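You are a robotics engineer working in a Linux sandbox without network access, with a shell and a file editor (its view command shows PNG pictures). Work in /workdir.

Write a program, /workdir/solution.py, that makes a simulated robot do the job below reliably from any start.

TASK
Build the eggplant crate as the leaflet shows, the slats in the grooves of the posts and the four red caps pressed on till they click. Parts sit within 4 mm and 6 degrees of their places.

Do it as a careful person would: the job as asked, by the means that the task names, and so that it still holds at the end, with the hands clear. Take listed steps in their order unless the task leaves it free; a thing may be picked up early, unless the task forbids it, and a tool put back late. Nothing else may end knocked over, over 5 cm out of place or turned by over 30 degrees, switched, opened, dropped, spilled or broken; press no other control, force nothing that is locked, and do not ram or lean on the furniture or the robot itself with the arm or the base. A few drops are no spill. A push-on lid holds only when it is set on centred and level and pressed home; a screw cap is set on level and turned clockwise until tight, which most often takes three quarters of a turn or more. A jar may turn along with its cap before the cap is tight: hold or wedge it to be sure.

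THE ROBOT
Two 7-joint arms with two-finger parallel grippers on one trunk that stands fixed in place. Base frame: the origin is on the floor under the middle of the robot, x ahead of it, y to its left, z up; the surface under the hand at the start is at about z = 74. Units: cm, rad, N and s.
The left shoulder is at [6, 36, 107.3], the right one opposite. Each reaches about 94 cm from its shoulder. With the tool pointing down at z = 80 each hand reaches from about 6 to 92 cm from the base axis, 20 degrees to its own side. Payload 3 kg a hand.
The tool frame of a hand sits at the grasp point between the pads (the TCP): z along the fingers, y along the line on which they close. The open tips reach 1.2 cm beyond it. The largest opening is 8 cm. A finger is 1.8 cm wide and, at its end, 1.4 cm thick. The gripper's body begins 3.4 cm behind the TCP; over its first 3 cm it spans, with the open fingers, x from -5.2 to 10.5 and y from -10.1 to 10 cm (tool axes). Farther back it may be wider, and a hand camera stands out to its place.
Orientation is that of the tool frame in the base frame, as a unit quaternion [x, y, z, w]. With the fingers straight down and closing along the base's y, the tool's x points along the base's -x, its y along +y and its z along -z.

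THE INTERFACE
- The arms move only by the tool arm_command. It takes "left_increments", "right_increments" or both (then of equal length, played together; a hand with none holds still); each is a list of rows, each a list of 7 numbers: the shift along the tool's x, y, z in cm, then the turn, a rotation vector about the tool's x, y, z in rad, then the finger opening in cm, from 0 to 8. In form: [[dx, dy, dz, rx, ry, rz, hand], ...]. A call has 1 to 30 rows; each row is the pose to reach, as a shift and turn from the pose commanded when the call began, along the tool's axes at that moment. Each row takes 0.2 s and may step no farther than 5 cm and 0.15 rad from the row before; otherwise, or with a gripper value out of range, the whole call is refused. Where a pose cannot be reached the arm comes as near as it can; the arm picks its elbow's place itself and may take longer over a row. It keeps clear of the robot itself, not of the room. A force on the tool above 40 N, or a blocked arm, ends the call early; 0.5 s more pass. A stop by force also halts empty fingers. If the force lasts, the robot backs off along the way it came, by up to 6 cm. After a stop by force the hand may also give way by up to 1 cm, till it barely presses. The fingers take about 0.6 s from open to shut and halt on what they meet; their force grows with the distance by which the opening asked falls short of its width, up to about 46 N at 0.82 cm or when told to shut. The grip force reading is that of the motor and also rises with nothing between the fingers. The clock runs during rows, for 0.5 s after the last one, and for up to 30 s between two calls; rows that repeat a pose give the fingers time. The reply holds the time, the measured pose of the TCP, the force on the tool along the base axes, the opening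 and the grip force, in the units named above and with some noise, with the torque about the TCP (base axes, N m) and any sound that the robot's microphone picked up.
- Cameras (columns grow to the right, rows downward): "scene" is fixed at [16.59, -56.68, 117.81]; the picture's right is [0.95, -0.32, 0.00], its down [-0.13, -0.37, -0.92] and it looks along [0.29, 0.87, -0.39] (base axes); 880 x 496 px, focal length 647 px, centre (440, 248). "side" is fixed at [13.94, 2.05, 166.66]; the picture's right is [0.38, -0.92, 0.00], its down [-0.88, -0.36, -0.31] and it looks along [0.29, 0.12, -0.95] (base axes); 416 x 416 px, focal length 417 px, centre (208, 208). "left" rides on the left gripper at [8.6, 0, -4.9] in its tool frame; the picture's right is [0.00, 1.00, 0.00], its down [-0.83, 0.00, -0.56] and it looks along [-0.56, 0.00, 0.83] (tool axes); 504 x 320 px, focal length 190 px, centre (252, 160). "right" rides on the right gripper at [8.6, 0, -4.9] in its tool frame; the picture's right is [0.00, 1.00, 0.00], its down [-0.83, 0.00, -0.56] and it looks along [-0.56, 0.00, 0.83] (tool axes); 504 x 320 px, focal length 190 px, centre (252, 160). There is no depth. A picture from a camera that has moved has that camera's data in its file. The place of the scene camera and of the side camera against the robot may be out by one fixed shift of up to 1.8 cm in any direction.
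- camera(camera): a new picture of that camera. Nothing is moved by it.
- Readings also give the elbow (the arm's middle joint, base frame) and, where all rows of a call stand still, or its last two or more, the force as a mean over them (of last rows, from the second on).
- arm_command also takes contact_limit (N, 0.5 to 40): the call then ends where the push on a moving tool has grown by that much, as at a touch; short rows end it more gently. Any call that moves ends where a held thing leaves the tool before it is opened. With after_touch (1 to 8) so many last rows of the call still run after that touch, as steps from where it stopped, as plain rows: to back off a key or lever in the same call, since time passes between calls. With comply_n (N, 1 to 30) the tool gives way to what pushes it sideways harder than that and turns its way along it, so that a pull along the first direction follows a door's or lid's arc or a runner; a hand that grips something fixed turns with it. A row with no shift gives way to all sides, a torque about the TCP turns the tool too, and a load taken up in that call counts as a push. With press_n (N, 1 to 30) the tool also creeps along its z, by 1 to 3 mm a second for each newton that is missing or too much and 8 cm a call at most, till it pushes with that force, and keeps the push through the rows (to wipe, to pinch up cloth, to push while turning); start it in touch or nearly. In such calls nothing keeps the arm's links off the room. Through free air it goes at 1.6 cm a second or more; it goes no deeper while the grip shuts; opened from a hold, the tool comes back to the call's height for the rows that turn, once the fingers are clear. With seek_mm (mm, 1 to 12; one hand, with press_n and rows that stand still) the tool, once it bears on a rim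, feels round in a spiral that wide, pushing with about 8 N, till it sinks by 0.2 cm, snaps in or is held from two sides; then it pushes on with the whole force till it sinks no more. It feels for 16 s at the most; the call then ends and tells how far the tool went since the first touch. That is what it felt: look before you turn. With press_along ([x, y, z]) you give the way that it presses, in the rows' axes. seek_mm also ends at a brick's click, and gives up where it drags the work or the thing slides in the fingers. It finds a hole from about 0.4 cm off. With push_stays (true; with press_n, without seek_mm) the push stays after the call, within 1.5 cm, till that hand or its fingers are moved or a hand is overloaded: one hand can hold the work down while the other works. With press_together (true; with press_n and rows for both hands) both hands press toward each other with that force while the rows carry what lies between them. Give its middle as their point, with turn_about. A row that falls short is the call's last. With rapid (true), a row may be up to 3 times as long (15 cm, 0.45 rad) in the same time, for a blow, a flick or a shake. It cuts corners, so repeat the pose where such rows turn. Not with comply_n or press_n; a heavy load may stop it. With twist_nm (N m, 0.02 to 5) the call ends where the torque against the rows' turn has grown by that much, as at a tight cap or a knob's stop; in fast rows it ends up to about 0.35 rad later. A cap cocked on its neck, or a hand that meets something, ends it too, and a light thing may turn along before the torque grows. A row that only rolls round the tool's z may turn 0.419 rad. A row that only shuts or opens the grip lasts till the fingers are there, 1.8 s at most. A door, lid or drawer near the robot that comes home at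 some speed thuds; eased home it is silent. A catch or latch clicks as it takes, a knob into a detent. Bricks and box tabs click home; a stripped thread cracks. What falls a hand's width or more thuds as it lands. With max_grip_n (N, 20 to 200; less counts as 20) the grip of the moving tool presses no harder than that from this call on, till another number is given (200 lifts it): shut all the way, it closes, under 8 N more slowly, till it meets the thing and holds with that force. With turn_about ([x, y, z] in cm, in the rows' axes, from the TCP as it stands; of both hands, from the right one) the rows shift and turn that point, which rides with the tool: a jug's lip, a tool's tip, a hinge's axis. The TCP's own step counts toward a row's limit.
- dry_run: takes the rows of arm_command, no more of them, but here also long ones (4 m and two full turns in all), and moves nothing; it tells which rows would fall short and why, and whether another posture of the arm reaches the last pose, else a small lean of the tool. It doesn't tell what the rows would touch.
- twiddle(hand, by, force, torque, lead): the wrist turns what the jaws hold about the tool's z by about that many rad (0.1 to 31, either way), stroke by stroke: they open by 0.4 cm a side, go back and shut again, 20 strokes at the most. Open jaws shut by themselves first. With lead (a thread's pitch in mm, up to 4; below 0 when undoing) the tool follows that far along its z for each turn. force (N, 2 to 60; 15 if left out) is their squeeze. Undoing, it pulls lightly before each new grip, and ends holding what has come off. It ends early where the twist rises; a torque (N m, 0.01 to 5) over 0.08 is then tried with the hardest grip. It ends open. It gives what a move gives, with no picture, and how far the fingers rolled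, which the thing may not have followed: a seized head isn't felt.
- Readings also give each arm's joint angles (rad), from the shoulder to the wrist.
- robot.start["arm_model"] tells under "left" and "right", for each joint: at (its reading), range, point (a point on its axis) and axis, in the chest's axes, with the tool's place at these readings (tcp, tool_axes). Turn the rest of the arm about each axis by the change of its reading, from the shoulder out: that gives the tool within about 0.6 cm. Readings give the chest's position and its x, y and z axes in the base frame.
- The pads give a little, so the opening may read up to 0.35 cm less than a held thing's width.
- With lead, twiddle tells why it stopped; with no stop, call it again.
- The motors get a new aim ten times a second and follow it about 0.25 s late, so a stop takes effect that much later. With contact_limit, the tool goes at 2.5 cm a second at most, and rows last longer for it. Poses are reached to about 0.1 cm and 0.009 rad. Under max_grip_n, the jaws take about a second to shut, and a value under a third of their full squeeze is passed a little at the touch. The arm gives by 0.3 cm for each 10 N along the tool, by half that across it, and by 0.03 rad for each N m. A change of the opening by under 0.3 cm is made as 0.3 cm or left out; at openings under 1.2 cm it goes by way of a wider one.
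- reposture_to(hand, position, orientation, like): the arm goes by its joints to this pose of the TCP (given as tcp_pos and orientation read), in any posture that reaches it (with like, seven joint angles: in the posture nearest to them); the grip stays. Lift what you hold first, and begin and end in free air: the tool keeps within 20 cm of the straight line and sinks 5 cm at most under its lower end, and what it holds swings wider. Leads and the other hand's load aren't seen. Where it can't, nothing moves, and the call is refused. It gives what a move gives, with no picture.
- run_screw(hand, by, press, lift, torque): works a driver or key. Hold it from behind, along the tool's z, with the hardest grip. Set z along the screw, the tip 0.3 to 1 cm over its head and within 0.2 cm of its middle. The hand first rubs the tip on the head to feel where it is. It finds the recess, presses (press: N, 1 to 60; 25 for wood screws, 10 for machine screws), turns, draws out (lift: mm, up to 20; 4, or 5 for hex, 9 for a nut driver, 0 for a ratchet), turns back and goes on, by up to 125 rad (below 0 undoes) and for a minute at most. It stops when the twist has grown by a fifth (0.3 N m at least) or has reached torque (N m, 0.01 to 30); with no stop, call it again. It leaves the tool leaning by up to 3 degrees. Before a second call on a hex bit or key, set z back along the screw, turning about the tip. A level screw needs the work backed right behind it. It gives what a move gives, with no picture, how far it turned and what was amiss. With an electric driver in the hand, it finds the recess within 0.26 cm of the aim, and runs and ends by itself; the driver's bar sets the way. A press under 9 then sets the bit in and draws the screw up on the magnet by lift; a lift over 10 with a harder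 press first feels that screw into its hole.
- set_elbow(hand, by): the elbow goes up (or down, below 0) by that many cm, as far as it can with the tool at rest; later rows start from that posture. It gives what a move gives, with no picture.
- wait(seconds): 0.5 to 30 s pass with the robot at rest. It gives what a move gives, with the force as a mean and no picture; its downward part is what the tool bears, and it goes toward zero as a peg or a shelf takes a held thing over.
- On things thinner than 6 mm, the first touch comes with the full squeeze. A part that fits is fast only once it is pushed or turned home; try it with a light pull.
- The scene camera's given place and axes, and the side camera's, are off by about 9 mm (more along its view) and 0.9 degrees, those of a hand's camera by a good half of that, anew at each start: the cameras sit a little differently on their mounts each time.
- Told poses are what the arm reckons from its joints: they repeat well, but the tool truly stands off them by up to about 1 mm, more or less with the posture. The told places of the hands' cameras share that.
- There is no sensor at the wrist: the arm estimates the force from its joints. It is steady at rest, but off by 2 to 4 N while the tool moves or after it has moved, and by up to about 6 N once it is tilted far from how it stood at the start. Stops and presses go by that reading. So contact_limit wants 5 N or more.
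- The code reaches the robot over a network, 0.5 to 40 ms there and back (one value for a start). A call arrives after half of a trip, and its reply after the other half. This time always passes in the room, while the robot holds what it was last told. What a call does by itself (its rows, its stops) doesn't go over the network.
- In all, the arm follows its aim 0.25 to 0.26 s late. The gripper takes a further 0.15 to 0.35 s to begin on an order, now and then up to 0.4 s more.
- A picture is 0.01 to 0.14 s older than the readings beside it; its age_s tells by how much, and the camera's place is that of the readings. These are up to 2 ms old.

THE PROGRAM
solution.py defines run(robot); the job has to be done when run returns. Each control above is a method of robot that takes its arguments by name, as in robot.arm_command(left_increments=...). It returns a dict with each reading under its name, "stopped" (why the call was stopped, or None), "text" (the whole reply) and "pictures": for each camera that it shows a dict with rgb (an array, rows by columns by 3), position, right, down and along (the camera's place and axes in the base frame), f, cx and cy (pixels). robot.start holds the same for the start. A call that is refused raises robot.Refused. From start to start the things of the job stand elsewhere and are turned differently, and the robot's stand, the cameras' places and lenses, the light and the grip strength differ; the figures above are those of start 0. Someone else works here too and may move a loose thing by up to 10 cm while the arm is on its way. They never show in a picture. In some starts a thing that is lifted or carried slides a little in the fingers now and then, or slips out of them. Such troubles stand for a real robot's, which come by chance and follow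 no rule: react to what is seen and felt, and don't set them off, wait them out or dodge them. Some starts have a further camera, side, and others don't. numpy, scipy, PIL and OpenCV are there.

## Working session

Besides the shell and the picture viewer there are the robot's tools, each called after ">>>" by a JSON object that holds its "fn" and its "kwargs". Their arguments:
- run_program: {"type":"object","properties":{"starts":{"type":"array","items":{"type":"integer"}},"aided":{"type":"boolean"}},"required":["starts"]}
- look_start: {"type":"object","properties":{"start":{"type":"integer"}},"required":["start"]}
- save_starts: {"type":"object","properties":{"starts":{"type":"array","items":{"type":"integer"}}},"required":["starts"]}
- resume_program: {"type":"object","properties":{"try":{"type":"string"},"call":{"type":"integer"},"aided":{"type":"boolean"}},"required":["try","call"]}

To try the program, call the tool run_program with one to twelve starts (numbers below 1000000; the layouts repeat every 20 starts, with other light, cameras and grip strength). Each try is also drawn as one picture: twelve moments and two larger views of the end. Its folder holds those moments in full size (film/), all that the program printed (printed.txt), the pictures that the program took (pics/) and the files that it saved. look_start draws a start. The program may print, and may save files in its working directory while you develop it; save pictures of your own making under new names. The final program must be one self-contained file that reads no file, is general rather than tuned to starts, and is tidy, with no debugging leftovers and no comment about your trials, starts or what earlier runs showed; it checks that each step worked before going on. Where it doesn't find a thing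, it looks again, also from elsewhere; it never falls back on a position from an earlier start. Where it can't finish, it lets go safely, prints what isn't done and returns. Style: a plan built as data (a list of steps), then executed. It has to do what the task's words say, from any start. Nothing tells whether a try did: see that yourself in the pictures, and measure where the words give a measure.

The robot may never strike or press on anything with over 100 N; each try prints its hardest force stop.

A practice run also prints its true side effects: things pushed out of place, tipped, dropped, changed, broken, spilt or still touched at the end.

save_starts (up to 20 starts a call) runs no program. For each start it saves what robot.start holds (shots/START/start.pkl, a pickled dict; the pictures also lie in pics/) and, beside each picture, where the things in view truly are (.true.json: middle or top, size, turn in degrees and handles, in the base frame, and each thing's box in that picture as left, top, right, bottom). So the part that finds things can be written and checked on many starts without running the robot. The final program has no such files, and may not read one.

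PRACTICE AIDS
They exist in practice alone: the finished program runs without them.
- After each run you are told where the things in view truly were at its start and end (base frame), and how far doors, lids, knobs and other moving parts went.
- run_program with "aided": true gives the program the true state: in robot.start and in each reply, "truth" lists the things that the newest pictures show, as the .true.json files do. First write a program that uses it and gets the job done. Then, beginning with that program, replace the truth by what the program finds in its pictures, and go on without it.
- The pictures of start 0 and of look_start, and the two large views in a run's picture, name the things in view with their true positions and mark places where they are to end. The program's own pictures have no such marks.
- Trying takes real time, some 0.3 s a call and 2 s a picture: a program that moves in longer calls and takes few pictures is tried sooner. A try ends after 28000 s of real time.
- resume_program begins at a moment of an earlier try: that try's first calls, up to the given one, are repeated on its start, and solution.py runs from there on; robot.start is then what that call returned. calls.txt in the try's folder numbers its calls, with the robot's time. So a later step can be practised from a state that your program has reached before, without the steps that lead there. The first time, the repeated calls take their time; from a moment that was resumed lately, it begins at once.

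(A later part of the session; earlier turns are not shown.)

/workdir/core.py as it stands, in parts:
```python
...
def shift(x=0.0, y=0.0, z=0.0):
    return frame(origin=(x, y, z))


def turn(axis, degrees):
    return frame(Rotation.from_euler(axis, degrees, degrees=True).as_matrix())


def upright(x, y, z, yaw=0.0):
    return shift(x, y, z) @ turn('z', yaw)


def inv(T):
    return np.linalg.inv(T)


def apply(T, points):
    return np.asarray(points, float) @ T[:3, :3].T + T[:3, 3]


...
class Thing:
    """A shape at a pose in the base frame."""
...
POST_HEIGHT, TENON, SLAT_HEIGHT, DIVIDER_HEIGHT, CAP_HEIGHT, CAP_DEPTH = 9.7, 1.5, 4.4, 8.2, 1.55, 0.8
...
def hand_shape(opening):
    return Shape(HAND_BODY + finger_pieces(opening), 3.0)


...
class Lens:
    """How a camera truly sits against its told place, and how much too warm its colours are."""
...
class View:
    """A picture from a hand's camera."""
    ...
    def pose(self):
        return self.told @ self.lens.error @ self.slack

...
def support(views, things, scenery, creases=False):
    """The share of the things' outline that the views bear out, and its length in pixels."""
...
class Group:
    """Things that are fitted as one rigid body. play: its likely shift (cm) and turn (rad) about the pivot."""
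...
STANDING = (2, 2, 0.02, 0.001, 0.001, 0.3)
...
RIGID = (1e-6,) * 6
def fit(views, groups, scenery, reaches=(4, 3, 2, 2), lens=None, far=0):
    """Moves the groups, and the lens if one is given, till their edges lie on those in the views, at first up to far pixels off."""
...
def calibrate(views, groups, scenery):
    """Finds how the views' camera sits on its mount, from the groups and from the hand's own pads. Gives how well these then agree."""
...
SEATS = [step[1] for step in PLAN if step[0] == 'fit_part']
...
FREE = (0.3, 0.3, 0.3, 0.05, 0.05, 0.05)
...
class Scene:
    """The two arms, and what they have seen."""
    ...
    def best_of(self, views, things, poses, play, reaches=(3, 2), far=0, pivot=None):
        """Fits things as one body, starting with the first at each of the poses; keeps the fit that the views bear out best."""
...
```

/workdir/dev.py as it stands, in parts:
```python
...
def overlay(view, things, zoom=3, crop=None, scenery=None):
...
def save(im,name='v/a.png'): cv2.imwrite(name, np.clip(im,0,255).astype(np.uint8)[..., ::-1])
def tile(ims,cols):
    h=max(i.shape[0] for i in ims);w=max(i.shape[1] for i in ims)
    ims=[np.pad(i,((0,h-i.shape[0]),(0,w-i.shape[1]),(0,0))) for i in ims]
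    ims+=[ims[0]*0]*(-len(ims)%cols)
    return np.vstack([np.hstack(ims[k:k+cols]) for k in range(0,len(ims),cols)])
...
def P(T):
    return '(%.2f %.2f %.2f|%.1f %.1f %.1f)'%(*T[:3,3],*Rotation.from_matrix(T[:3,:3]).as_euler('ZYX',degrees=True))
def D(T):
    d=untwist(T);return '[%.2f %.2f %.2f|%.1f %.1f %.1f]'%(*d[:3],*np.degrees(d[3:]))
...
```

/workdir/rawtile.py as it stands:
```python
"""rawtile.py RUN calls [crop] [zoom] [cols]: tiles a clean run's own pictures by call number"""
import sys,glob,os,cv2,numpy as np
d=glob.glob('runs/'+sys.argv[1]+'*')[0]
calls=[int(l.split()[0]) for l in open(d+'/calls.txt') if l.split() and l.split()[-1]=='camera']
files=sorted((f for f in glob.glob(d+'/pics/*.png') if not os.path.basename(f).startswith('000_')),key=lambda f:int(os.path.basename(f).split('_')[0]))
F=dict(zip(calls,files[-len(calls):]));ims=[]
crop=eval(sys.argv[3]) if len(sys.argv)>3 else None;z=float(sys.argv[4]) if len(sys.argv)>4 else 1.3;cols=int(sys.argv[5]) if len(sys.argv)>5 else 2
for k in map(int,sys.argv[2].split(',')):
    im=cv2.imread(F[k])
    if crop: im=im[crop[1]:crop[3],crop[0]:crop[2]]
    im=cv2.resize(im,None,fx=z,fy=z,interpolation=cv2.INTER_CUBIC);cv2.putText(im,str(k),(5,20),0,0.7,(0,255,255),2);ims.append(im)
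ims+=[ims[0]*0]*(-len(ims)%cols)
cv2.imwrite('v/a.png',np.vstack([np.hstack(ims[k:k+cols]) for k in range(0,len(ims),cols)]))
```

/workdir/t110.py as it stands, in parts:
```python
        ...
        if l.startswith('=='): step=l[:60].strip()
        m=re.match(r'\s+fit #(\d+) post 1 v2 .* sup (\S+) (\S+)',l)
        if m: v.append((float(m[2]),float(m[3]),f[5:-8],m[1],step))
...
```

>>> {"fn": "run_program", "kwargs": {"starts": [182,189,193], "aided": true}}

```text
start 182: the program ran to its end; ended at 1036 s after 486 calls; force stops 0; side effects: none; picture: runs/057_start182/film.png
truly, at the start (base frame, cm): crate floor middle [56.0, 22.1, 75.6], turned -88.0 degrees; corner post middle [41.9, 29.2, 80.1], turned -91.0 degrees; corner post middle [41.8, 23.8, 80.1], turned -1.0 degrees; corner post middle [41.8, 18.4, 80.1], turned -91.0 degrees; corner post middle [41.7, 13.0, 80.1], turned 179.0 degrees; long slat middle [53.8, 50.9, 77.0], turned -4.0 degrees; short slat middle [49.1, 6.7, 77.0], turned 4.0 degrees; long slat middle [53.5, 47.5, 77.0], turned -4.0 degrees; short slat middle [49.3, 3.3, 77.0], turned 4.0 degrees; long slat middle [53.3, 44.1, 77.0], turned -4.0 degrees; short slat middle [49.6, -0.1, 77.0], turned 4.0 degrees; long slat middle [53.1, 40.7, 77.0], turned -4.0 degrees; short slat middle [49.8, -3.5, 77.0], turned 4.0 degrees; divider middle [50.0, -6.9, 78.9], turned 4.0 degrees; corner cap middle [34.3, 7.7, 74.8], turned -97.0 degrees; corner cap middle [36.2, 2.4, 74.8], turned 95.0 degrees
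truly, at the end (base frame, cm): crate floor middle [56.2, 22.1, 75.6], turned -88.0 degrees; corner post middle [62.8, 12.8, 80.0], turned 92.0 degrees; corner post middle [50.4, 12.3, 80.0], turned 2.0 degrees; corner post middle [49.7, 31.3, 80.0], turned -88.0 degrees; corner post middle [62.1, 31.8, 80.0], turned -178.0 degrees; long slat middle [62.4, 22.4, 82.4], turned -88.0 degrees; short slat middle [56.0, 31.6, 78.0], turned 2.0 degrees; long slat middle [50.1, 21.9, 82.4], turned -88.0 degrees; short slat middle [56.7, 12.6, 78.0], turned 2.0 degrees; long slat middle [62.4, 22.2, 78.0], turned -88.0 degrees; short slat middle [56.6, 12.6, 82.4], turned 2.0 degrees; long slat middle [50.0, 21.8, 78.0], turned -88.0 degrees; short slat middle [55.9, 31.6, 82.4], turned 2.0 degrees; divider middle [56.3, 22.1, 79.9], turned 2.0 degrees; corner cap middle [50.4, 12.3, 85.6], turned -89.0 degrees; corner cap middle [62.1, 31.8, 85.6], turned 93.0 degrees
Mishap: the cap is not where it was
time 1430

start 189: the program ran to its end; ended at 961 s after 440 calls; force stops 0; side effects: none; picture: runs/057_start189/film.png
truly, at the start (base frame, cm): crate floor middle [69.6, 24.8, 75.6], turned -97.0 degrees; corner post middle [52.1, 33.5, 80.1], turned -90.0 degrees; corner post middle [52.2, 28.1, 80.1], turned 0.0 degrees; corner post middle [52.2, 22.7, 80.1], turned -90.0 degrees; corner post middle [52.2, 17.3, 80.1], turned -180.0 degrees; long slat middle [60.0, 55.5, 77.0], turned 7.0 degrees; short slat middle [56.7, 9.7, 77.0], turned 0.0 degrees; long slat middle [60.4, 52.1, 77.0], turned 7.0 degrees; short slat middle [56.7, 6.3, 77.0], turned 0.0 degrees; long slat middle [60.8, 48.8, 77.0], turned 7.0 degrees; short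 slat middle [56.7, 2.9, 77.0], turned 0.0 degrees; long slat middle [61.2, 45.4, 77.0], turned 7.0 degrees; short slat middle [56.7, -0.5, 77.0], turned 0.0 degrees; divider middle [56.7, -3.9, 78.9], turned 0.0 degrees; corner cap middle [44.6, 46.5, 74.8], turned 55.0 degrees; corner cap middle [45.1, 32.4, 75.2], turned 38.0 degrees
truly, at the end (base frame, cm): crate floor middle [69.9, 25.0, 75.6], turned -98.0 degrees; corner post middle [65.1, 35.2, 80.0], turned -97.0 degrees; corner post middle [62.5, 16.4, 80.0], turned -8.0 degrees; corner post middle [77.4, 33.6, 80.0], turned 172.0 degrees; corner post middle [74.8, 14.7, 80.0], turned 82.0 degrees; long slat middle [63.8, 25.9, 82.4], turned -98.0 degrees; short slat middle [68.7, 15.6, 78.0], turned -8.0 degrees; long slat middle [76.1, 24.2, 82.4], turned -98.0 degrees; short slat middle [71.3, 34.4, 78.0], turned -8.0 degrees; long slat middle [76.1, 24.2, 78.0], turned -98.0 degrees; short slat middle [71.3, 34.4, 82.4], turned -8.0 degrees; long slat middle [63.8, 25.9, 78.0], turned -98.0 degrees; short slat middle [68.7, 15.6, 82.4], turned -8.0 degrees; divider middle [70.0, 25.0, 79.9], turned -8.0 degrees; corner cap middle [77.4, 33.6, 85.6], turned 82.0 degrees; corner cap middle [65.1, 35.2, 85.6], turned 83.0 degrees
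Mishap: the fingers missed the cap
time 1336

start 193: the program ran to its end; ended at 903 s after 422 calls; force stops 0; side effects: none; picture: runs/057_start193/film.png
truly, at the start (base frame, cm): crate floor middle [65.4, 25.3, 75.6], turned -91.0 degrees; corner post middle [52.5, 35.2, 80.1], turned -94.0 degrees; corner post middle [52.1, 29.8, 80.1], turned -4.0 degrees; corner post middle [51.7, 24.4, 80.1], turned -94.0 degrees; corner post middle [51.3, 19.0, 80.1], turned 176.0 degrees; long slat middle [59.5, 51.8, 77.0], turned 0.0 degrees; short slat middle [55.0, 6.8, 77.0], turned 3.0 degrees; long slat middle [59.5, 48.4, 77.0], turned 0.0 degrees; short slat middle [55.1, 3.4, 77.0], turned 3.0 degrees; long slat middle [59.5, 45.0, 77.0], turned 0.0 degrees; short slat middle [55.3, 0.0, 77.0], turned 3.0 degrees; long slat middle [59.5, 41.6, 77.0], turned 0.0 degrees; short slat middle [55.5, -3.4, 77.0], turned 3.0 degrees; divider middle [55.7, -6.8, 78.9], turned 3.0 degrees; corner cap middle [56.3, 57.9, 74.8], turned -57.0 degrees; corner cap middle [50.3, 12.2, 74.8], turned 102.0 degrees
truly, at the end (base frame, cm): crate floor middle [65.6, 25.1, 75.6], turned -91.0 degrees; corner post middle [59.5, 34.7, 80.0], turned -91.0 degrees; corner post middle [59.2, 15.7, 80.0], turned -1.0 degrees; corner post middle [71.9, 34.5, 80.0], turned 179.0 degrees; corner post middle [71.6, 15.5, 80.0], turned 89.0 degrees; long slat middle [71.8, 25.0, 78.0], turned -91.0 degrees; short slat middle [65.5, 15.6, 78.0], turned -1.0 degrees; long slat middle [59.4, 25.2, 78.0], turned -91.0 degrees; short slat middle [65.7, 34.6, 78.0], turned -1.0 degrees; long slat middle [71.8, 24.9, 82.4], turned -91.0 degrees; short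 slat middle [65.5, 15.6, 82.4], turned -1.0 degrees; long slat middle [59.4, 25.2, 82.4], turned -91.0 degrees; short slat middle [65.8, 34.5, 82.4], turned -1.0 degrees; divider middle [65.5, 25.1, 79.9], turned -1.0 degrees; corner cap middle [59.5, 34.7, 85.6], turned -90.0 degrees; corner cap middle [71.9, 34.5, 85.6], turned 180.0 degrees
time 1343
```

```bash
cd /workdir && for s in 182 189 193; do echo "== $s"; grep -E "fit #[0-9]+ post 1 v2" runs/057_start$s/log.txt | sed 's/^ *fit //; s/post 1 v2 //' | cut -c1-110; done | head -90
```

```text
== 182
#140 (49.49 31.37 75.87|-87.6 0.0 -0.0) d [-0.01 -0.00 0.00|0.0 -0.0 0.4] sup 0.83 265 
#140 (50.19 12.39 75.86|2.0 0.0 0.0) d [-0.00 0.01 0.00|-0.0 -0.0 0.0] sup 0.94 176 
#160 (61.84 31.85 75.86|-177.9 -0.1 -0.0) d [-0.00 -0.01 0.00|0.0 -0.0 0.7] sup 0.86 357 
#160 (62.50 12.85 75.85|91.2 -0.0 0.1) d [-0.00 -0.01 0.00|0.0 0.0 -1.1] sup 0.96 254 
#204 (49.53 31.41 75.86|-88.4 0.0 0.0) d [-0.01 0.01 0.00|0.0 -0.0 -0.5] sup 0.91 464 
#204 (61.89 31.83 75.86|-178.3 -0.0 -0.0) d [0.01 -0.01 0.00|0.0 0.0 -0.1] sup 0.87 264 
#224 (50.12 12.41 75.85|2.0 -0.0 0.1) d [-0.00 0.01 0.00|0.0 0.0 0.3] sup 0.92 375 
#224 (62.51 12.81 75.85|91.5 -0.0 0.0) d [-0.01 -0.01 0.00|-0.0 -0.0 0.5] sup 0.90 259 
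#248 (49.50 31.39 75.83|-87.9 0.0 0.0) d [0.00 -0.00 -0.00|-0.0 0.0 0.2] sup 0.88 127 
#248 (50.14 12.42 75.83|3.0 -0.1 0.0) d [-0.03 0.01 0.00|-0.0 -0.1 0.8] sup 0.84 267 
#278 (61.94 31.87 75.86|-177.9 -0.1 0.0) d [-0.02 -0.00 0.00|0.0 -0.1 0.2] sup 0.88 278 
#278 (62.58 12.84 75.84|91.4 -0.0 -0.0) d [-0.01 -0.01 -0.00|-0.1 0.0 -0.2] sup 0.98 245 
#299 (49.46 31.38 75.88|-88.1 0.1 0.0) d [0.00 -0.01 0.00|0.0 0.0 -0.3] sup 0.73 348 
#299 (61.87 31.90 75.88|-177.4 -0.1 -0.0) d [-0.01 -0.00 0.00|0.0 -0.0 0.2] sup 0.90 207 
#319 (50.16 12.41 75.83|2.1 -0.1 0.2) d [0.00 0.01 0.00|-0.0 -0.0 -1.0] sup 0.82 331 
#319 (62.59 12.83 75.84|91.7 -0.1 -0.1) d [-0.01 -0.00 -0.00|-0.0 0.0 0.1] sup 0.94 267 
#373 (49.48 31.45 75.87|-88.6 0.1 0.1) d [-0.02 -0.00 -0.00|-0.0 -0.1 -0.3] sup 0.90 291 
#422 (61.96 31.89 75.88|-177.3 -0.1 -0.0) d [-0.00 0.01 0.00|0.0 -0.0 0.2] sup 0.83 310 
#448 (50.18 12.49 75.84|1.3 -0.1 0.1) d [0.02 -0.01 -0.00|0.0 0.1 -0.4] sup 0.86 287 
#468 (62.71 12.81 75.83|91.5 -0.0 -0.1) d [-0.01 -0.00 0.00|0.0 -0.0 0.0] sup 0.78 267 
== 189
#130 (74.67 14.81 75.80|82.1 -0.0 0.0) d [-0.00 0.00 0.00|0.0 -0.0 -0.7] sup 0.89 277 
#130 (77.11 33.65 75.80|172.1 -0.1 0.1) d [-0.01 -0.01 0.00|0.0 -0.0 -0.4] sup 0.92 373 
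#150 (62.35 16.39 75.83|-6.7 0.0 -0.1) d [0.01 -0.00 0.00|0.0 0.0 0.6] sup 0.77 192 
#150 (64.80 35.21 75.81|-97.6 -0.1 -0.1) d [0.01 0.01 0.00|-0.0 -0.0 -0.2] sup 0.91 382 
#170 (74.67 14.76 75.79|82.1 0.0 0.1) d [0.00 0.00 0.00|-0.0 -0.0 0.0] sup 0.87 236 
#170 (62.38 16.36 75.81|-7.3 0.0 -0.1) d [0.01 0.00 0.00|0.0 -0.0 -0.7] sup 0.84 393 
#191 (77.12 33.61 75.78|172.2 -0.1 0.1) d [0.01 0.00 0.00|0.0 0.0 0.1] sup 0.86 272 
#191 (64.82 35.19 75.79|-97.3 -0.1 -0.1) d [-0.01 0.00 0.00|0.0 -0.0 0.2] sup 0.93 389 
#211 (74.73 14.76 75.81|82.0 0.0 0.1) d [0.00 -0.02 0.00|0.0 0.0 0.1] sup 0.93 246 
#211 (77.20 33.60 75.79|172.2 -0.2 0.1) d [-0.01 -0.00 0.00|0.0 -0.0 0.1] sup 0.85 392 
#240 (62.43 16.40 75.81|-7.7 -0.0 -0.0) d [0.01 -0.01 -0.00|0.0 -0.0 -0.2] sup 0.90 275 
#240 (64.91 35.24 75.80|-97.2 -0.1 -0.1) d [-0.00 -0.01 0.00|0.0 -0.0 0.3] sup 0.84 309 
#269 (74.75 14.72 75.79|82.5 0.1 0.1) d [0.00 -0.00 0.00|0.0 0.0 0.5] sup 0.87 298 
#269 (62.44 16.36 75.81|-7.6 -0.1 -0.1) d [-0.01 0.00 0.00|-0.0 -0.0 0.1] sup 0.87 365 
#290 (77.24 33.56 75.79|172.1 -0.1 0.1) d [-0.01 -0.00 0.00|-0.0 -0.0 -0.1] sup 0.89 284 
#290 (64.92 35.19 75.79|-97.2 -0.1 -0.0) d [-0.00 -0.00 0.00|0.0 -0.0 -0.0] sup 0.94 328 
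#340 (74.75 14.75 75.79|82.4 -0.0 0.1) d [0.00 0.00 0.00|0.0 -0.0 -0.1] sup 0.85 304 
#384 (62.47 16.40 75.81|-7.3 -0.0 -0.0) d [-0.01 -0.00 0.00|-0.0 0.0 0.3] sup 0.80 263 
#403 (77.24 33.59 75.80|172.4 -0.2 0.1) d [-0.01 -0.00 0.00|0.0 0.0 0.2] sup 0.82 277 
#422 (64.94 35.24 75.79|-97.3 -0.1 -0.1) d [-0.00 -0.01 0.00|-0.0 0.0 -0.2] sup 0.86 301 
== 193
#144 (71.32 15.51 75.81|88.5 -0.0 -0.1) d [0.00 -0.01 0.00|0.0 0.0 -0.8] sup 0.97 285 
#144 (71.72 34.52 75.81|179.2 0.0 -0.0) d [-0.01 -0.02 0.00|0.1 -0.0 0.4] sup 0.93 297 
#164 (58.94 15.75 75.80|-0.8 -0.1 0.1) d [-0.00 0.01 0.00|-0.0 -0.1 0.5] sup 0.96 281 
#164 (59.33 34.76 75.78|-91.2 -0.0 -0.0) d [-0.00 0.00 0.00|-0.0 -0.0 -0.1] sup 0.90 309 
#184 (71.37 15.53 75.80|89.2 -0.0 -0.1) d [-0.02 0.00 0.00|-0.0 -0.0 0.5] sup 0.91 276 
#184 (58.98 15.78 75.79|-1.0 -0.1 0.0) d [0.00 0.00 0.00|-0.1 0.0 -0.3] sup 0.84 432 
#205 (71.73 34.51 75.79|179.6 0.1 0.0) d [0.01 -0.00 0.00|0.0 0.0 0.2] sup 0.94 310 
#205 (59.36 34.74 75.78|-90.7 -0.0 -0.1) d [-0.01 0.01 0.00|-0.1 -0.0 0.4] sup 0.91 490 
#225 (71.35 15.43 75.79|88.2 -0.0 -0.1) d [0.00 -0.01 0.00|0.0 0.0 -0.8] sup 0.94 299 
#225 (71.73 34.46 75.78|179.4 0.1 0.0) d [0.00 -0.00 0.00|0.0 0.0 -0.1] sup 0.94 149 
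#245 (59.00 15.72 75.77|-1.2 -0.1 0.0) d [-0.00 -0.00 0.00|-0.0 0.0 -0.2] sup 0.91 280 
#245 (59.37 34.74 75.76|-90.7 -0.0 -0.1) d [-0.01 -0.01 0.00|0.0 -0.0 0.0] sup 0.91 175 
#276 (71.31 15.51 75.80|88.2 -0.0 -0.2) d [-0.01 0.00 -0.00|-0.0 0.0 -0.1] sup 0.94 226 
#276 (58.90 15.77 75.78|-1.5 -0.1 0.0) d [-0.00 0.00 0.00|-0.0 0.0 -0.3] sup 0.91 315 
#297 (71.70 34.51 75.78|179.6 0.1 0.0) d [-0.01 -0.01 0.00|0.0 -0.0 0.0] sup 0.95 232 
#297 (59.31 34.75 75.76|-90.5 -0.1 0.0) d [-0.02 -0.01 0.00|0.1 -0.1 0.2] sup 0.91 313 
#336 (71.35 15.50 75.81|89.0 -0.1 -0.1) d [-0.01 0.01 0.00|0.0 -0.0 0.8] sup 0.93 339 
#355 (59.04 15.66 75.78|-1.2 -0.1 0.1) d [-0.00 -0.01 0.00|0.0 -0.0 -0.0] sup 0.91 279 
#368 (59.10 15.65 75.78|-0.6 -0.1 0.0) d [-0.00 0.00 -0.00|-0.0 0.0 0.5] sup 0.93 252 
#388 (71.74 34.52 75.81|-179.8 0.1 0.0) d [-0.02 -0.01 0.00|0.0 -0.0 -0.2] sup 0.86 275 
#405 (59.49 34.65 75.82|-89.9 -0.1 0.0) d [0.00 -0.02 0.00|0.1 -0.0 0.1] sup 0.91 61 
```

```bash
cd /workdir && cat t111.py | head -60; grep -n "def support" -A32 parts/c_vision.py; grep -n "^class Group" -A32 parts/c_vision.py; grep -n "^def fit" -A50 parts/c_vision.py
```

```text
from dev import *
import glob,os
d='runs/047_start173'
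calls=[int(l.split()[0]) for l in open(d+'/calls.txt') if l.split() and l.split()[-1]=='camera']
files=sorted((f for f in glob.glob(d+'/pics/*.png') if not os.path.basename(f).startswith('000_')),key=lambda f:int(os.path.basename(f).split('_')[0]))
Fi=dict(zip(calls,files[-len(calls):]))
L,R=Lens(),Lens()
def V(k,w=8,other=None):
    f=Fi[k];p=json.load(open(f[:-4]+'.json'));p['rgb']=np.array(Image.open(f).convert('RGB'));return View(p,L if 'left' in f else R,w,other)
F=upright(65.2,26.0,74,89);floor=Thing('floor',F)
vs=[V(k) for k in (8,11,14,17,20)]
print('cal',calibrate(vs,[Group([floor],STANDING)],[floor]),P(floor.pose))
S=Scene.__new__(Scene)
def case(a,b,w,seats):
    parts=[Thing(s.kind,floor.pose@s.pose) for s in seats];crate=[floor]+parts;S.things=lambda without=():crate
    o=V(a,w);fit([o],[Group(crate,STANDING)],crate,(4,3,2),far=8)
    r=V(b,8,Thing('hand',o.tool,hand_shape(w)));r.lens=Lens();calibrate([r],[Group(crate,RIGID)],crate)
    out=[]
    for p in parts[:4]:
        b4=p.pose;fit([o,r],[Group([p],IN_SOCKET)],crate,(2,2));out.append('%s %.2f %.0f'%(p.pose[:2,3].round(0).tolist(),*support([o,r],[p],crate)));p.pose=b4
    print(a,b,out)
for s in SEATS[:12]: print(s.name,(floor.pose@s.pose)[:3,3].round(1))
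def near(pts): return [s for s in SEATS[4:12] if any(np.linalg.norm((floor.pose@s.pose)[:3,3]-p)<2.5 for p in pts)]
order=[(59,26,75.8),(71,26,75.8),(65,36,75.8),(65,16,75.8),(59,26,80.2),(71,26,80.2),(65,36,80.2),(65,16,80.2)]
for a,b,w,n in((140,141,.7,0),(145,146,.7,0),(169,170,.7,1),(190,191,.7,2),(213,214,.7,3),(233,234,.7,4),(283,284,.7,6),(323,324,.7,8),(342,343,3.1,8)):
    case(a,b,w,SEATS[:4]+near(order[:n]))
143:def support(views, things, scenery, creases=False):
144-    """The share of the things' outline that the views bear out, and its length in pixels."""
145-    met = whole = 0.0
146-    for view, thing in itertools.product(views, things):
147-        edges = Edges(view, thing, scenery).search(2)
148-        sharp = (thing.shape.face_a * thing.shape.face_b).sum(1)[edges.index] < 0.8
149-        length = edges.length * (edges.outline | (sharp & creases))
150-        met += (length * np.clip((edges.strength - 2) / 4, 0, 1) * np.clip(1.6 - abs(edges.offset), 0, 1)).sum()
151-        whole += length.sum()
152-    return met / max(whole, 30), whole
153-
154-
155-def is_reversed(views, cap, scenery):
156-    """Whether most views show the uneven shades of a socket where the cap's top should be, or a plain face where its socket should."""
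157-    votes = 0
158-    for view, (z, side) in itertools.product(views, ((CAP_HEIGHT, 1), (0, -1))):
159-        points = apply(cap.pose, np.c_[np.mgrid[-1.25:1.25:11j, -1.25:1.25:11j].reshape(2, -1).T, np.full(121, z)])
160-        to_eye, pixels = view.pose[:3, 3] - points.mean(0), view.project(points)
161-        facing = side * unit(to_eye) @ cap.pose[:3, 2]
162-        if facing > 0.3 and np.linalg.norm(to_eye) < 32 and view.shows(pixels).all() and view.covered(points, {*scenery} - {cap}).mean() < 0.05:
163-            dark, middling, bright = np.percentile(sample(view.soft, pixels[None])[0, :, 0], (10, 50, 90))
164-            votes += side * np.sign((bright - dark) * facing - 0.17 * middling)
165-    return votes > 0
166-
167-
168-class Group:
169-    """Things that are fitted as one rigid body. play: its likely shift (cm) and turn (rad) about the pivot."""
170-
171-    def __init__(self, things, play, pivot=None):
172-        self.things, self.play = list(things), play
173-        self.pivot = self.origin = self.things[0].pose if pivot is None else pivot
174-
175-    def move_to(self, pivot):
168:class Group:
169-    """Things that are fitted as one rigid body. play: its likely shift (cm) and turn (rad) about the pivot."""
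170-
171-    def __init__(self, things, play, pivot=None):
172-        self.things, self.play = list(things), play
173-        self.pivot = self.origin = self.things[0].pose if pivot is None else pivot
174-
175-    def move_to(self, pivot):
176-        change, self.pivot = pivot @ inv(self.pivot), pivot
177-        for thing in self.things:
178-            thing.pose = change @ thing.pose
179-
180-
181-STANDING = (2, 2, 0.02, 0.001, 0.001, 0.3)
182-LENS_PLAY = (0.5, 0.5, 0.5, 0.015, 0.015, 0.015)
183-ARM_PLAY = (0.04, 0.04, 0.04, 0.0007, 0.0007, 0.0007)
184-RIGID = (1e-6,) * 6
185-
186-
187-def fit(views, groups, scenery, reaches=(4, 3, 2, 2), lens=None, far=0):
188-    """Moves the groups, and the lens if one is given, till their edges lie on those in the views, at first up to far pixels off."""
189-    count = len(groups)
190-    slack_play = ARM_PLAY if len(views) > 1 else RIGID
191-    stiffness = np.concatenate([g.play for g in groups] + [LENS_PLAY if lens else RIGID] + [slack_play] * len(views)) ** -2.0
192-    scenery, mount = {*scenery, *(thing for group in groups for thing in group.things)}, views[0].lens.error
193-    for round_, reach in enumerate(reaches):
194-        seen = []
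195-        for (k, view), (i, group) in itertools.product(enumerate(views), enumerate(groups)):
196-            all_edges = [Edges(view, thing, scenery) for thing in group.things]
197-            if far and round_ < 2:
198-                sweep(all_edges, far)
199-            seen += [(k, i, edges.search(reach)) for edges in all_edges]
200-        for again in range(4):
187:def fit(views, groups, scenery, reaches=(4, 3, 2, 2), lens=None, far=0):
188-    """Moves the groups, and the lens if one is given, till their edges lie on those in the views, at first up to far pixels off."""
189-    count = len(groups)
190-    slack_play = ARM_PLAY if len(views) > 1 else RIGID
191-    stiffness = np.concatenate([g.play for g in groups] + [LENS_PLAY if lens else RIGID] + [slack_play] * len(views)) ** -2.0
192-    scenery, mount = {*scenery, *(thing for group in groups for thing in group.things)}, views[0].lens.error
193-    for round_, reach in enumerate(reaches):
194-        seen = []
195-        for (k, view), (i, group) in itertools.product(enumerate(views), enumerate(groups)):
196-            all_edges = [Edges(view, thing, scenery) for thing in group.things]
197-            if far and round_ < 2:
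198-                sweep(all_edges, far)
199-            seen += [(k, i, edges.search(reach)) for edges in all_edges]
200-        for again in range(4):
201-            now = [inv(g.origin) @ g.pivot for g in groups] + [inv(mount) @ views[0].lens.error] + [v.slack for v in views]
202-            normal, pull = np.diag(stiffness), -stiffness * np.concatenate([untwist(T) for T in now])
203-            for k, i, edges in seen:
204-                if len(edges.index) < 3:
205-                    continue
206-                view, n = edges.view, edges.normals
207-                p = apply(inv(groups[i].pivot) @ edges.thing.pose, edges.thing.shape.points[edges.index])
208-                to_camera = inv(view.pose) @ groups[i].pivot
209-                q = apply(to_camera, p)
210-                miss = ((edges.pixels - view.centre - view.focal * q[:, :2] / q[:, 2:]) * n).sum(1) + edges.offset
211-                by_point = view.focal / q[:, 2:] * np.c_[n, -(n * q[:, :2]).sum(1) / q[:, 2]]
212-                by_shift, by_camera = by_point @ to_camera[:3, :3], -np.c_[by_point, np.cross(q, by_point)]
213-                slopes = np.c_[by_shift, np.cross(p, by_shift), by_camera, by_camera]
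214-                weight = edges.weight / (1 + ((miss if again else edges.offset) / (0.2 * reach)) ** 2) ** 2
215-                columns = (6 * np.array([[i], [count], [count + 1 + k]]) + np.arange(6)).ravel()
216-                normal[np.ix_(columns, columns)] += slopes.T @ (slopes * weight[:, None])
217-                pull[columns] += slopes.T @ (weight * miss)
218-            steps = np.linalg.solve(normal, pull).reshape(-1, 6)
219-            for group, step in zip(groups, steps):
220-                group.move_to(group.pivot @ twist(step))
221-            if lens:
222-                lens.error = lens.error @ twist(steps[count])
223-            for view, step in zip(views, steps[count + 1:]):
224-                view.slack = view.slack @ twist(step)
225-
226-
227-def calibrate(views, groups, scenery):
228-    """Finds how the views' camera sits on its mount, from the groups and from the hand's own pads. Gives how well these then agree."""
229-    lens, pad_views, tried = views[0].lens, [view.of_pads() for view in views[:4]], []
230-    for depth in (0, -1, 1, -2, 2):
231-        lens.error = shift(z=depth)
232-        for group in groups:
233-            group.move_to(group.origin)
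234-        fit(views, groups, scenery, (6, 5, 4, 3), lens, 20)
235-        fit(views + pad_views, groups + [Group([PADS], RIGID)], scenery, (5, 4, 3, 3, 2, 2), lens)
236-        merit = support(views, groups[0].things, scenery, creases=True)[0] + 0.3 * support(pad_views, [PADS], [])[0]
237-        tried.append((merit, lens.error, [group.pivot for group in groups]))
```

```bash
cd /workdir && cat dev.py | head -60; grep -n "SEATS *=" -B14 -A14 parts/f_plan.py | cut -c1-170 | head -70
```

```text
from core import *
import pickle,glob,time
def overlay(view, things, zoom=3, crop=None, scenery=None):
    im = cv2.resize(view.rgb, None, fx=zoom, fy=zoom, interpolation=cv2.INTER_CUBIC).clip(0, 255).astype(np.uint8)
    for t in things:
        e=Edges(view,t,scenery or things)
        for p, oo in zip(e.pixels, e.outline):
            u = ((p + 0.5) * zoom - 0.5) * 16
            cv2.circle(im, (int(u[0]), int(u[1])), 10, (255, 0, 255) if oo else (0, 255, 255), -1, cv2.LINE_AA, 4)
    if crop is not None:
        x0,y0,x1,y1=[int(c*zoom) for c in crop]; im=im[max(y0,0):y1,max(x0,0):x1]
    return im
def save(im,name='v/a.png'): cv2.imwrite(name, np.clip(im,0,255).astype(np.uint8)[..., ::-1])
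def tile(ims,cols):
    h=max(i.shape[0] for i in ims);w=max(i.shape[1] for i in ims)
    ims=[np.pad(i,((0,h-i.shape[0]),(0,w-i.shape[1]),(0,0))) for i in ims]
    ims+=[ims[0]*0]*(-len(ims)%cols)
    return np.vstack([np.hstack(ims[k:k+cols]) for k in range(0,len(ims),cols)])
def edge_report(views,things,scenery,minn=15,key=None):
    acc={}
    for v in views:
      for t in things:
        m=Edges(v,t,scenery).search(3)
        if len(m.index)<3: continue
        M=inv(v.pose)@t.pose;p=t.shape.points[m.index];q=apply(M,p);n=m.normals
        b=(v.focal/q[:,2:]*np.c_[n,-(n*q[:,:2]).sum(1)/q[:,2]])@M[:3,:3]
        for e in np.unique(t.shape.edge[m.index]):
            s=t.shape.edge[m.index]==e
            A=acc.setdefault((t.kind,e),[t.shape,[],[],[]]);A[1].append(b[s]);A[2].append(m.offset[s]);A[3].append(m.weight[s])
    for (kind,e),(sh,b,r,w) in acc.items():
        b,r,w=np.vstack(b),np.concatenate(r),np.concatenate(w)
        if w.sum()<minn: continue
        x=np.zeros(3)
        for c in (2,1,0.6,0.6,0.6):
            ww=w/(1+((r-b@x)/c)**2)**2
            H=b.T@(b*ww[:,None]);x=np.linalg.solve(H+np.eye(3)*30,b.T@(ww*r))
        sd=np.sqrt(np.diag(np.linalg.inv(H+np.eye(3)*30)))
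        P=sh.points[sh.edge==e];mid=P.mean(0);ax=np.argmax(abs(sh.tangents[sh.edge==e][0]))
        if key and not key(mid,ax,x): continue
        print(kind,' '.join('%s=%.2f%+.2f%s'%('xyz'[a],mid[a],x[a],'?' if sd[a]>0.03 else '') if a!=ax else '(%.1f)'%mid[a] for a in range(3)),'n',int(w.sum()))

import json
from PIL import Image
import os
class Run:
    def __init__(s,d):
        s.d=d=(glob.glob('runs/'+d)+glob.glob('runs/'+d+'*'))[0];s.start,s.tape=pickle.load(open(d+'/tape.pkl','rb'))
        s.snaps=pickle.load(open(d+'/snaps.pkl','rb')) if os.path.exists(d+'/snaps.pkl') else {}
        files=sorted((f for f in glob.glob(d+'/pics/*.png') if not os.path.basename(f).startswith('000_')),key=lambda f:int(os.path.basename(f).split('_')[0]))
        s.calls=[k+1 for k,t in enumerate(s.tape) if t[0]=='camera'];s.files=dict(zip(s.calls,files[-len(s.calls):]))
    def view(s,k,lens=None):
        n=s.snaps.get(k,{});side=s.tape[k-1][1]['camera']
        p=dict(s.tape[k-1][2]['pictures'][side]);p['rgb']=np.array(Image.open(s.files[k]).convert('RGB'))
        if lens is None: lens=Lens();lens.error=n.get('lens',np.eye(4))
        v=View(p,lens,n.get('width',8),Thing('hand',n['other'][0],hand_shape(round(n['other'][1],1))) if 'other' in n else None);v.truth=s.tape[k-1][2].get('truth');v.things=[Thing(*t) for t in n.get('things',[])]
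        v.load=v.things[n['load']] if n.get('load') is not None else None;v.hold=n.get('hold');v.k=k
        return v
def P(T):
    return '(%.2f %.2f %.2f|%.1f %.1f %.1f)'%(*T[:3,3],*Rotation.from_matrix(T[:3,:3]).as_euler('ZYX',degrees=True))
def D(T):
254-CORNERS = list(itertools.product(SIGNS, SIGNS))
255-
256-PLAN = [
257-    ('survey',),
258-    *(('fit_part', post_seat(*corner)) for corner in CORNERS),
259-    *(('fit_part', slat_seat(length, side, ring)) for ring in (0, 1) for length in ('long', 'short') for side in SIGNS),
260-    ('fit_part', Seat(('divider',), 'divider', upright(0, 0, DECK, 90), POST_HEIGHT)),
261-    ('restore_racks',),
262-    *(('fit_part', cap_seat(*corner)) for corner in CORNERS),
263-    ('restore_racks',),
264-    ('check_divider',),
265-    ('clear_hands',),
266-]
267-
268:SEATS = [step[1] for step in PLAN if step[0] == 'fit_part']
269-MAX_MISHAPS = 10                        # in a row, without a further part set in
```

```bash
cd /workdir && cat > t122.py <<'EOF'
from dev import *
import glob,os
d='runs/056_start193'
calls=[int(l.split()[0]) for l in open(d+'/calls.txt') if l.split() and l.split()[-1]=='camera']
files=sorted((f for f in glob.glob(d+'/pics/*.png') if not os.path.basename(f).startswith('000_')),key=lambda f:int(os.path.basename(f).split('_')[0]))
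Fi=dict(zip(calls,files[-len(calls):]))
L,R=Lens(),Lens()
def V(k,w=8,other=None):
    f=Fi[k];p=json.load(open(f[:-4]+'.json'));p['rgb']=np.array(Image.open(f).convert('RGB'));return View(p,L if 'left' in f else R,w,other)
F=upright(65.3,25.2,74,89);floor=Thing('floor',F)
vs=[V(k) for k in (8,11,14,17,20)]
print('cal',calibrate(vs,[Group([floor],STANDING)],[floor]),P(floor.pose))
ims=[]
def case(a,b,w,seats,show=False):
    parts=[Thing(s.kind,floor.pose@s.pose) for s in seats];crate=[floor]+parts
    o=V(a,w);fit([o],[Group(crate,STANDING)],crate,(4,3,2),far=8)
    r=V(b,8,Thing('hand',o.tool,hand_shape(w)));r.lens=Lens();calibrate([r],[Group(crate,RIGID)],crate)
    out=[]
    for p in parts[:4]:
        b4=p.pose;s0=support([o,r],[p],crate)[0];fit([o,r],[Group([p],FREE,p.pose@shift(z=5))],crate,(4,3,2,2));out.append('%s %.2f>%.2f %.0f %s'%(p.pose[:2,3].round(0).tolist(),s0,*support([o,r],[p],crate),D(inv(b4)@p.pose)));p.pose=b4
    print(a,b,P(floor.pose),*out,sep='\n   ')
    if show: ims.extend([overlay(o,parts[:4],2,None,crate),overlay(r,parts[:4],2,None,crate)])
def near(pts): return [s for s in SEATS[4:12] if any(np.linalg.norm((floor.pose@s.pose)[:3,3]-p)<2.5 for p in pts)]
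order=[(59,25,75.8),(71.5,25,75.8),(65.5,34.5,75.8),(65.5,15.6,75.8),(59,25,80.2),(71.5,25,80.2),(65.5,15.6,80.2),(65.5,34.5,80.2)]
for a,b,w,n in((333,334,.7,7),(450,451,.7,7)):
    case(a,b,w,SEATS[:4]+near(order[:n]),True)
save(tile(ims,2))
EOF
python t122.py
```

```text
cal 0.892804305126817 (65.39 25.24 74.00|88.6 0.0 -0.0)
333
   334
   (65.34 25.12 74.00|88.4 -0.0 -0.0)
   [71.0, 15.0] 0.72>0.67 351 [-0.05 -0.10 0.04|-0.7 -0.0 -0.6]
   [59.0, 16.0] 0.70>0.75 140 [-0.02 -0.04 0.00|-0.0 0.4 0.1]
   [72.0, 34.0] 0.52>0.59 371 [0.14 0.14 0.11|0.7 -0.8 0.3]
   [59.0, 35.0] 0.64>0.63 461 [0.03 -0.07 0.11|-0.3 -0.3 0.6]
450
   451
   (65.34 25.14 74.01|88.8 0.0 -0.0)
   [71.0, 15.0] 0.61>0.67 247 [-0.03 -0.02 -0.15|0.3 -0.0 -0.2]
   [59.0, 16.0] 0.91>0.91 291 [-0.04 -0.00 0.01|0.1 0.2 -0.2]
   [72.0, 35.0] 0.50>0.51 400 [-0.04 -0.24 0.03|-1.4 0.1 -1.1]
   [59.0, 35.0] 0.68>0.66 325 [0.04 -0.07 -0.12|-0.7 0.1 0.7]
```

View /workdir/v/a.png

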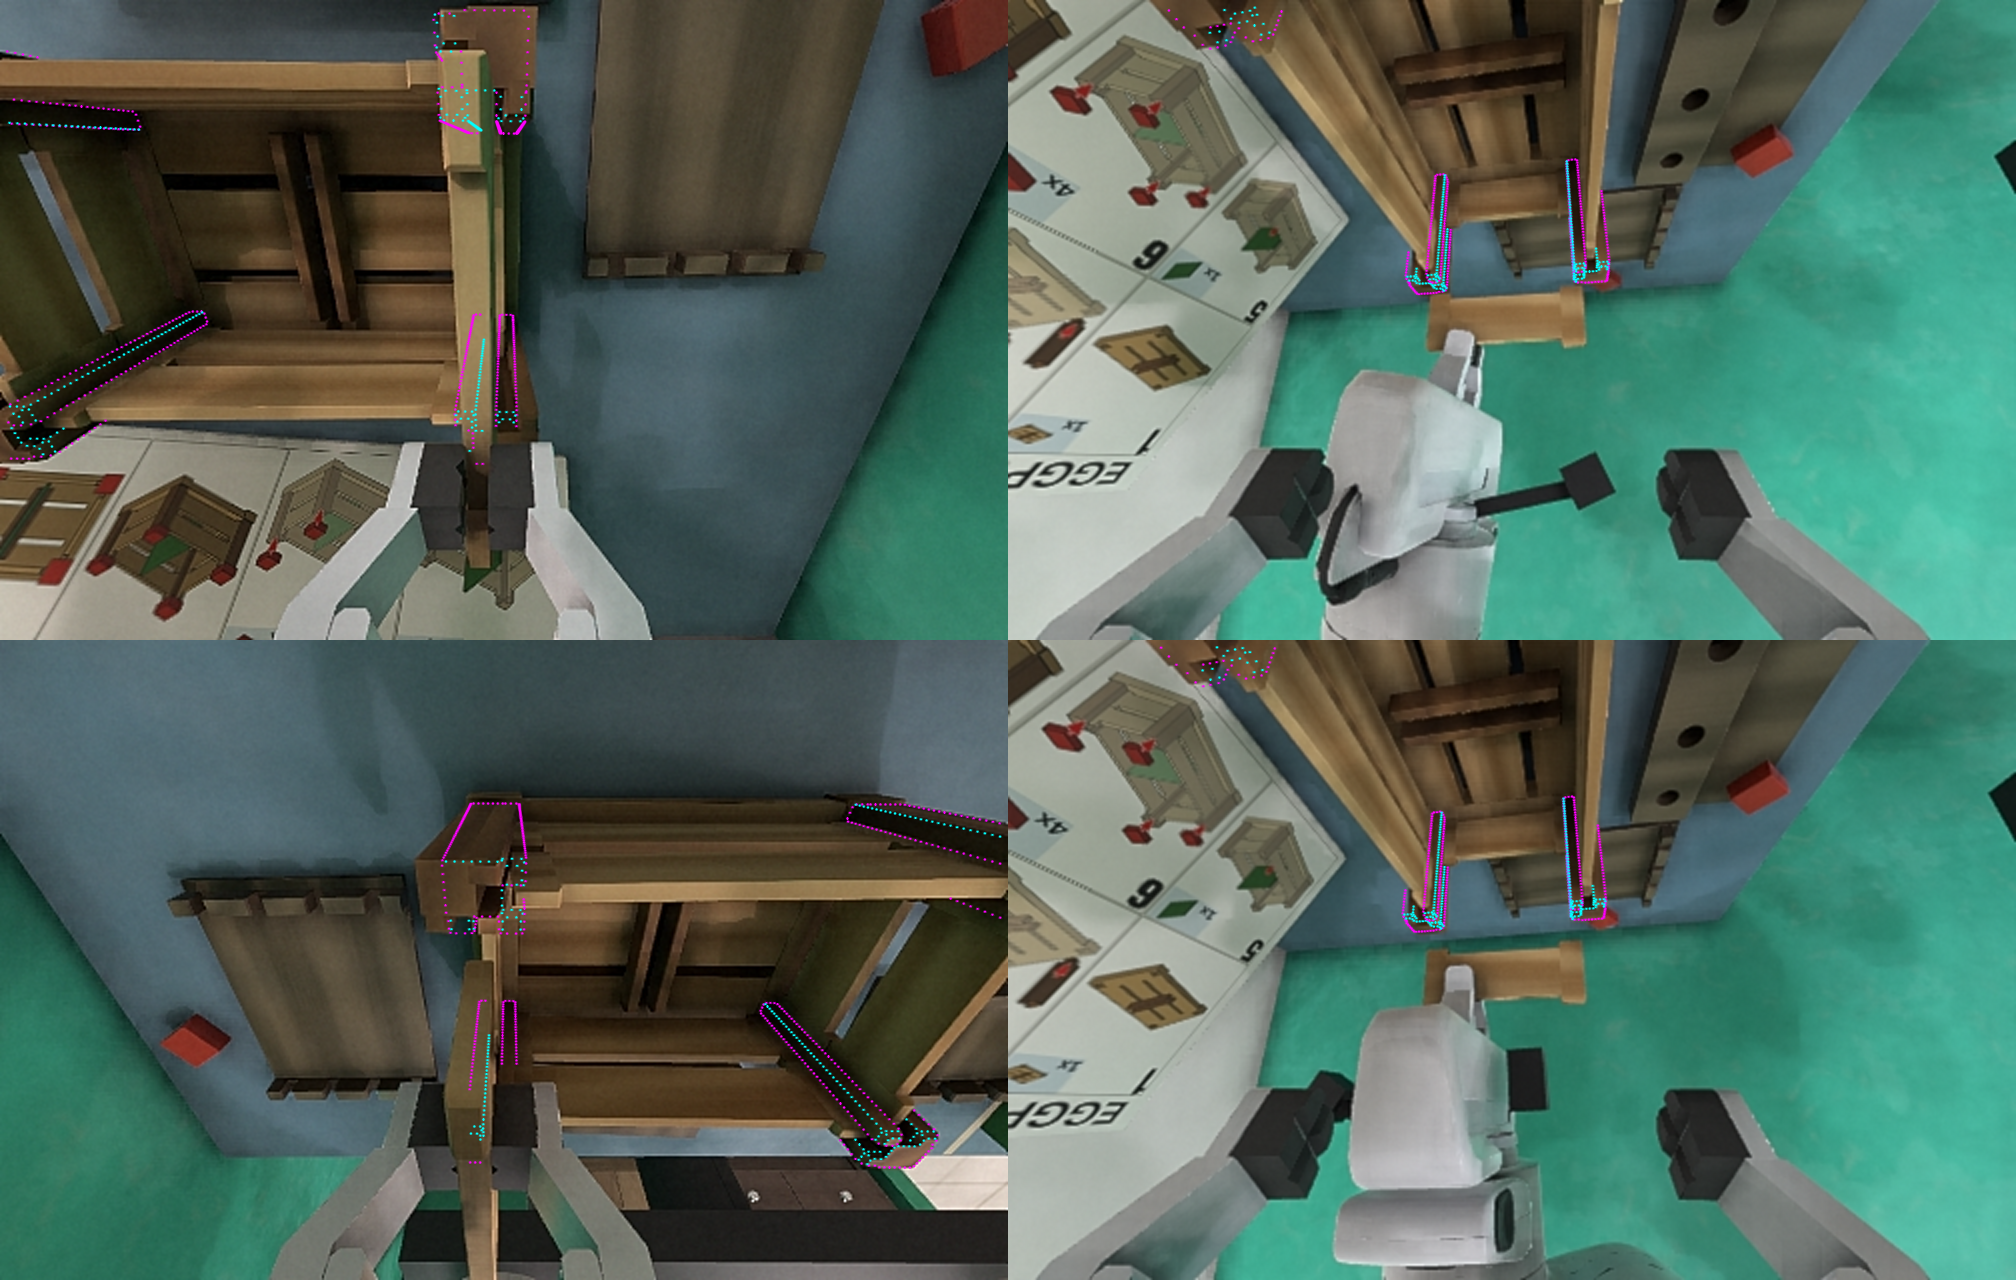

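```bash
cd /workdir && cat >> t122.py <<'EOF'
print('---')
ims=[]
def case2(ks,seats):
    parts=[Thing(s.kind,floor.pose@s.pose) for s in seats];crate=[floor]+parts
    vs=[V(k,w) for k,w in ks]
    fit(vs,[Group(crate,STANDING)],crate,(4,3,2),far=8)
    S=Scene.__new__(Scene);S.things=lambda without=():crate;S.could_lie=lambda p:True
    out=[]
    for p in parts[:4]:
        b4=p.pose;s0=support(vs,[p],crate,creases=True)[0]
        poses=[b4@shift(z=z)@turn('x',a)@turn('y',b) for a in (0,-3,3) for b in (0,-3,3) for z in (0,0.5)]
        s=S.best_of(vs,[p],poses,FREE)
        top=apply(p.pose,(0,0,POST_HEIGHT))-apply(b4,(0,0,POST_HEIGHT))
        out.append('%s %.2f>%.2f top %s %s'%(b4[:2,3].round(0).tolist(),s0,s,top.round(2).tolist(),D(inv(b4)@p.pose)));p.pose=b4
    print(ks,P(floor.pose),*out,sep='\n   ')
    return vs,parts,crate
vs,parts,crate=case2([(k,8) for k in (505,508,511,514)],SEATS[:4]+near(order[:7]))
vs,parts,crate=case2([(k,8) for k in (517,520,523,526)],SEATS[:4]+near(order[:7]))
EOF
python t122.py | sed -n '/---/,$p'; python rawtile.py 056_start193 244,264,269,450,505,508,511,514,517,520,523,526 None 1.25 3
```

```text
---
[(505, 8), (508, 8), (511, 8), (514, 8)]
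   (65.37 25.25 74.03|88.7 0.1 -0.1)
   [71.0, 16.0] 0.73>0.87 top [-0.0, -0.34, 0.07] [-0.07 -0.00 0.08|0.0 -1.6 -0.2]
   [59.0, 16.0] 0.70>0.82 top [-0.04, -0.2, 0.06] [0.00 -0.03 0.06|1.0 -0.2 -0.0]
   [72.0, 35.0] 0.50>0.92 top [0.01, 0.69, 0.11] [0.03 -0.00 0.13|4.0 -0.2 0.1]
   [59.0, 35.0] 0.68>0.93 top [0.01, 0.09, 0.08] [0.04 -0.00 0.08|-0.0 -0.8 0.1]
[(517, 8), (520, 8), (523, 8), (526, 8)]
   (65.38 25.18 74.05|88.6 0.1 -0.0)
   [71.0, 16.0] 0.63>0.91 top [0.0, -0.32, 0.03] [-0.02 0.01 0.03|0.1 -1.8 -0.1]
   [59.0, 16.0] 0.78>0.81 top [-0.01, -0.04, 0.04] [-0.01 -0.03 0.04|0.1 -0.0 0.1]
   [72.0, 35.0] 0.43>0.54 top [0.03, 0.54, -0.02] [0.09 -0.12 -0.00|2.5 -0.6 0.1]
   [59.0, 35.0] 0.69>0.87 top [-0.05, 0.12, 0.02] [0.03 -0.02 0.02|0.2 -0.9 0.4]
```

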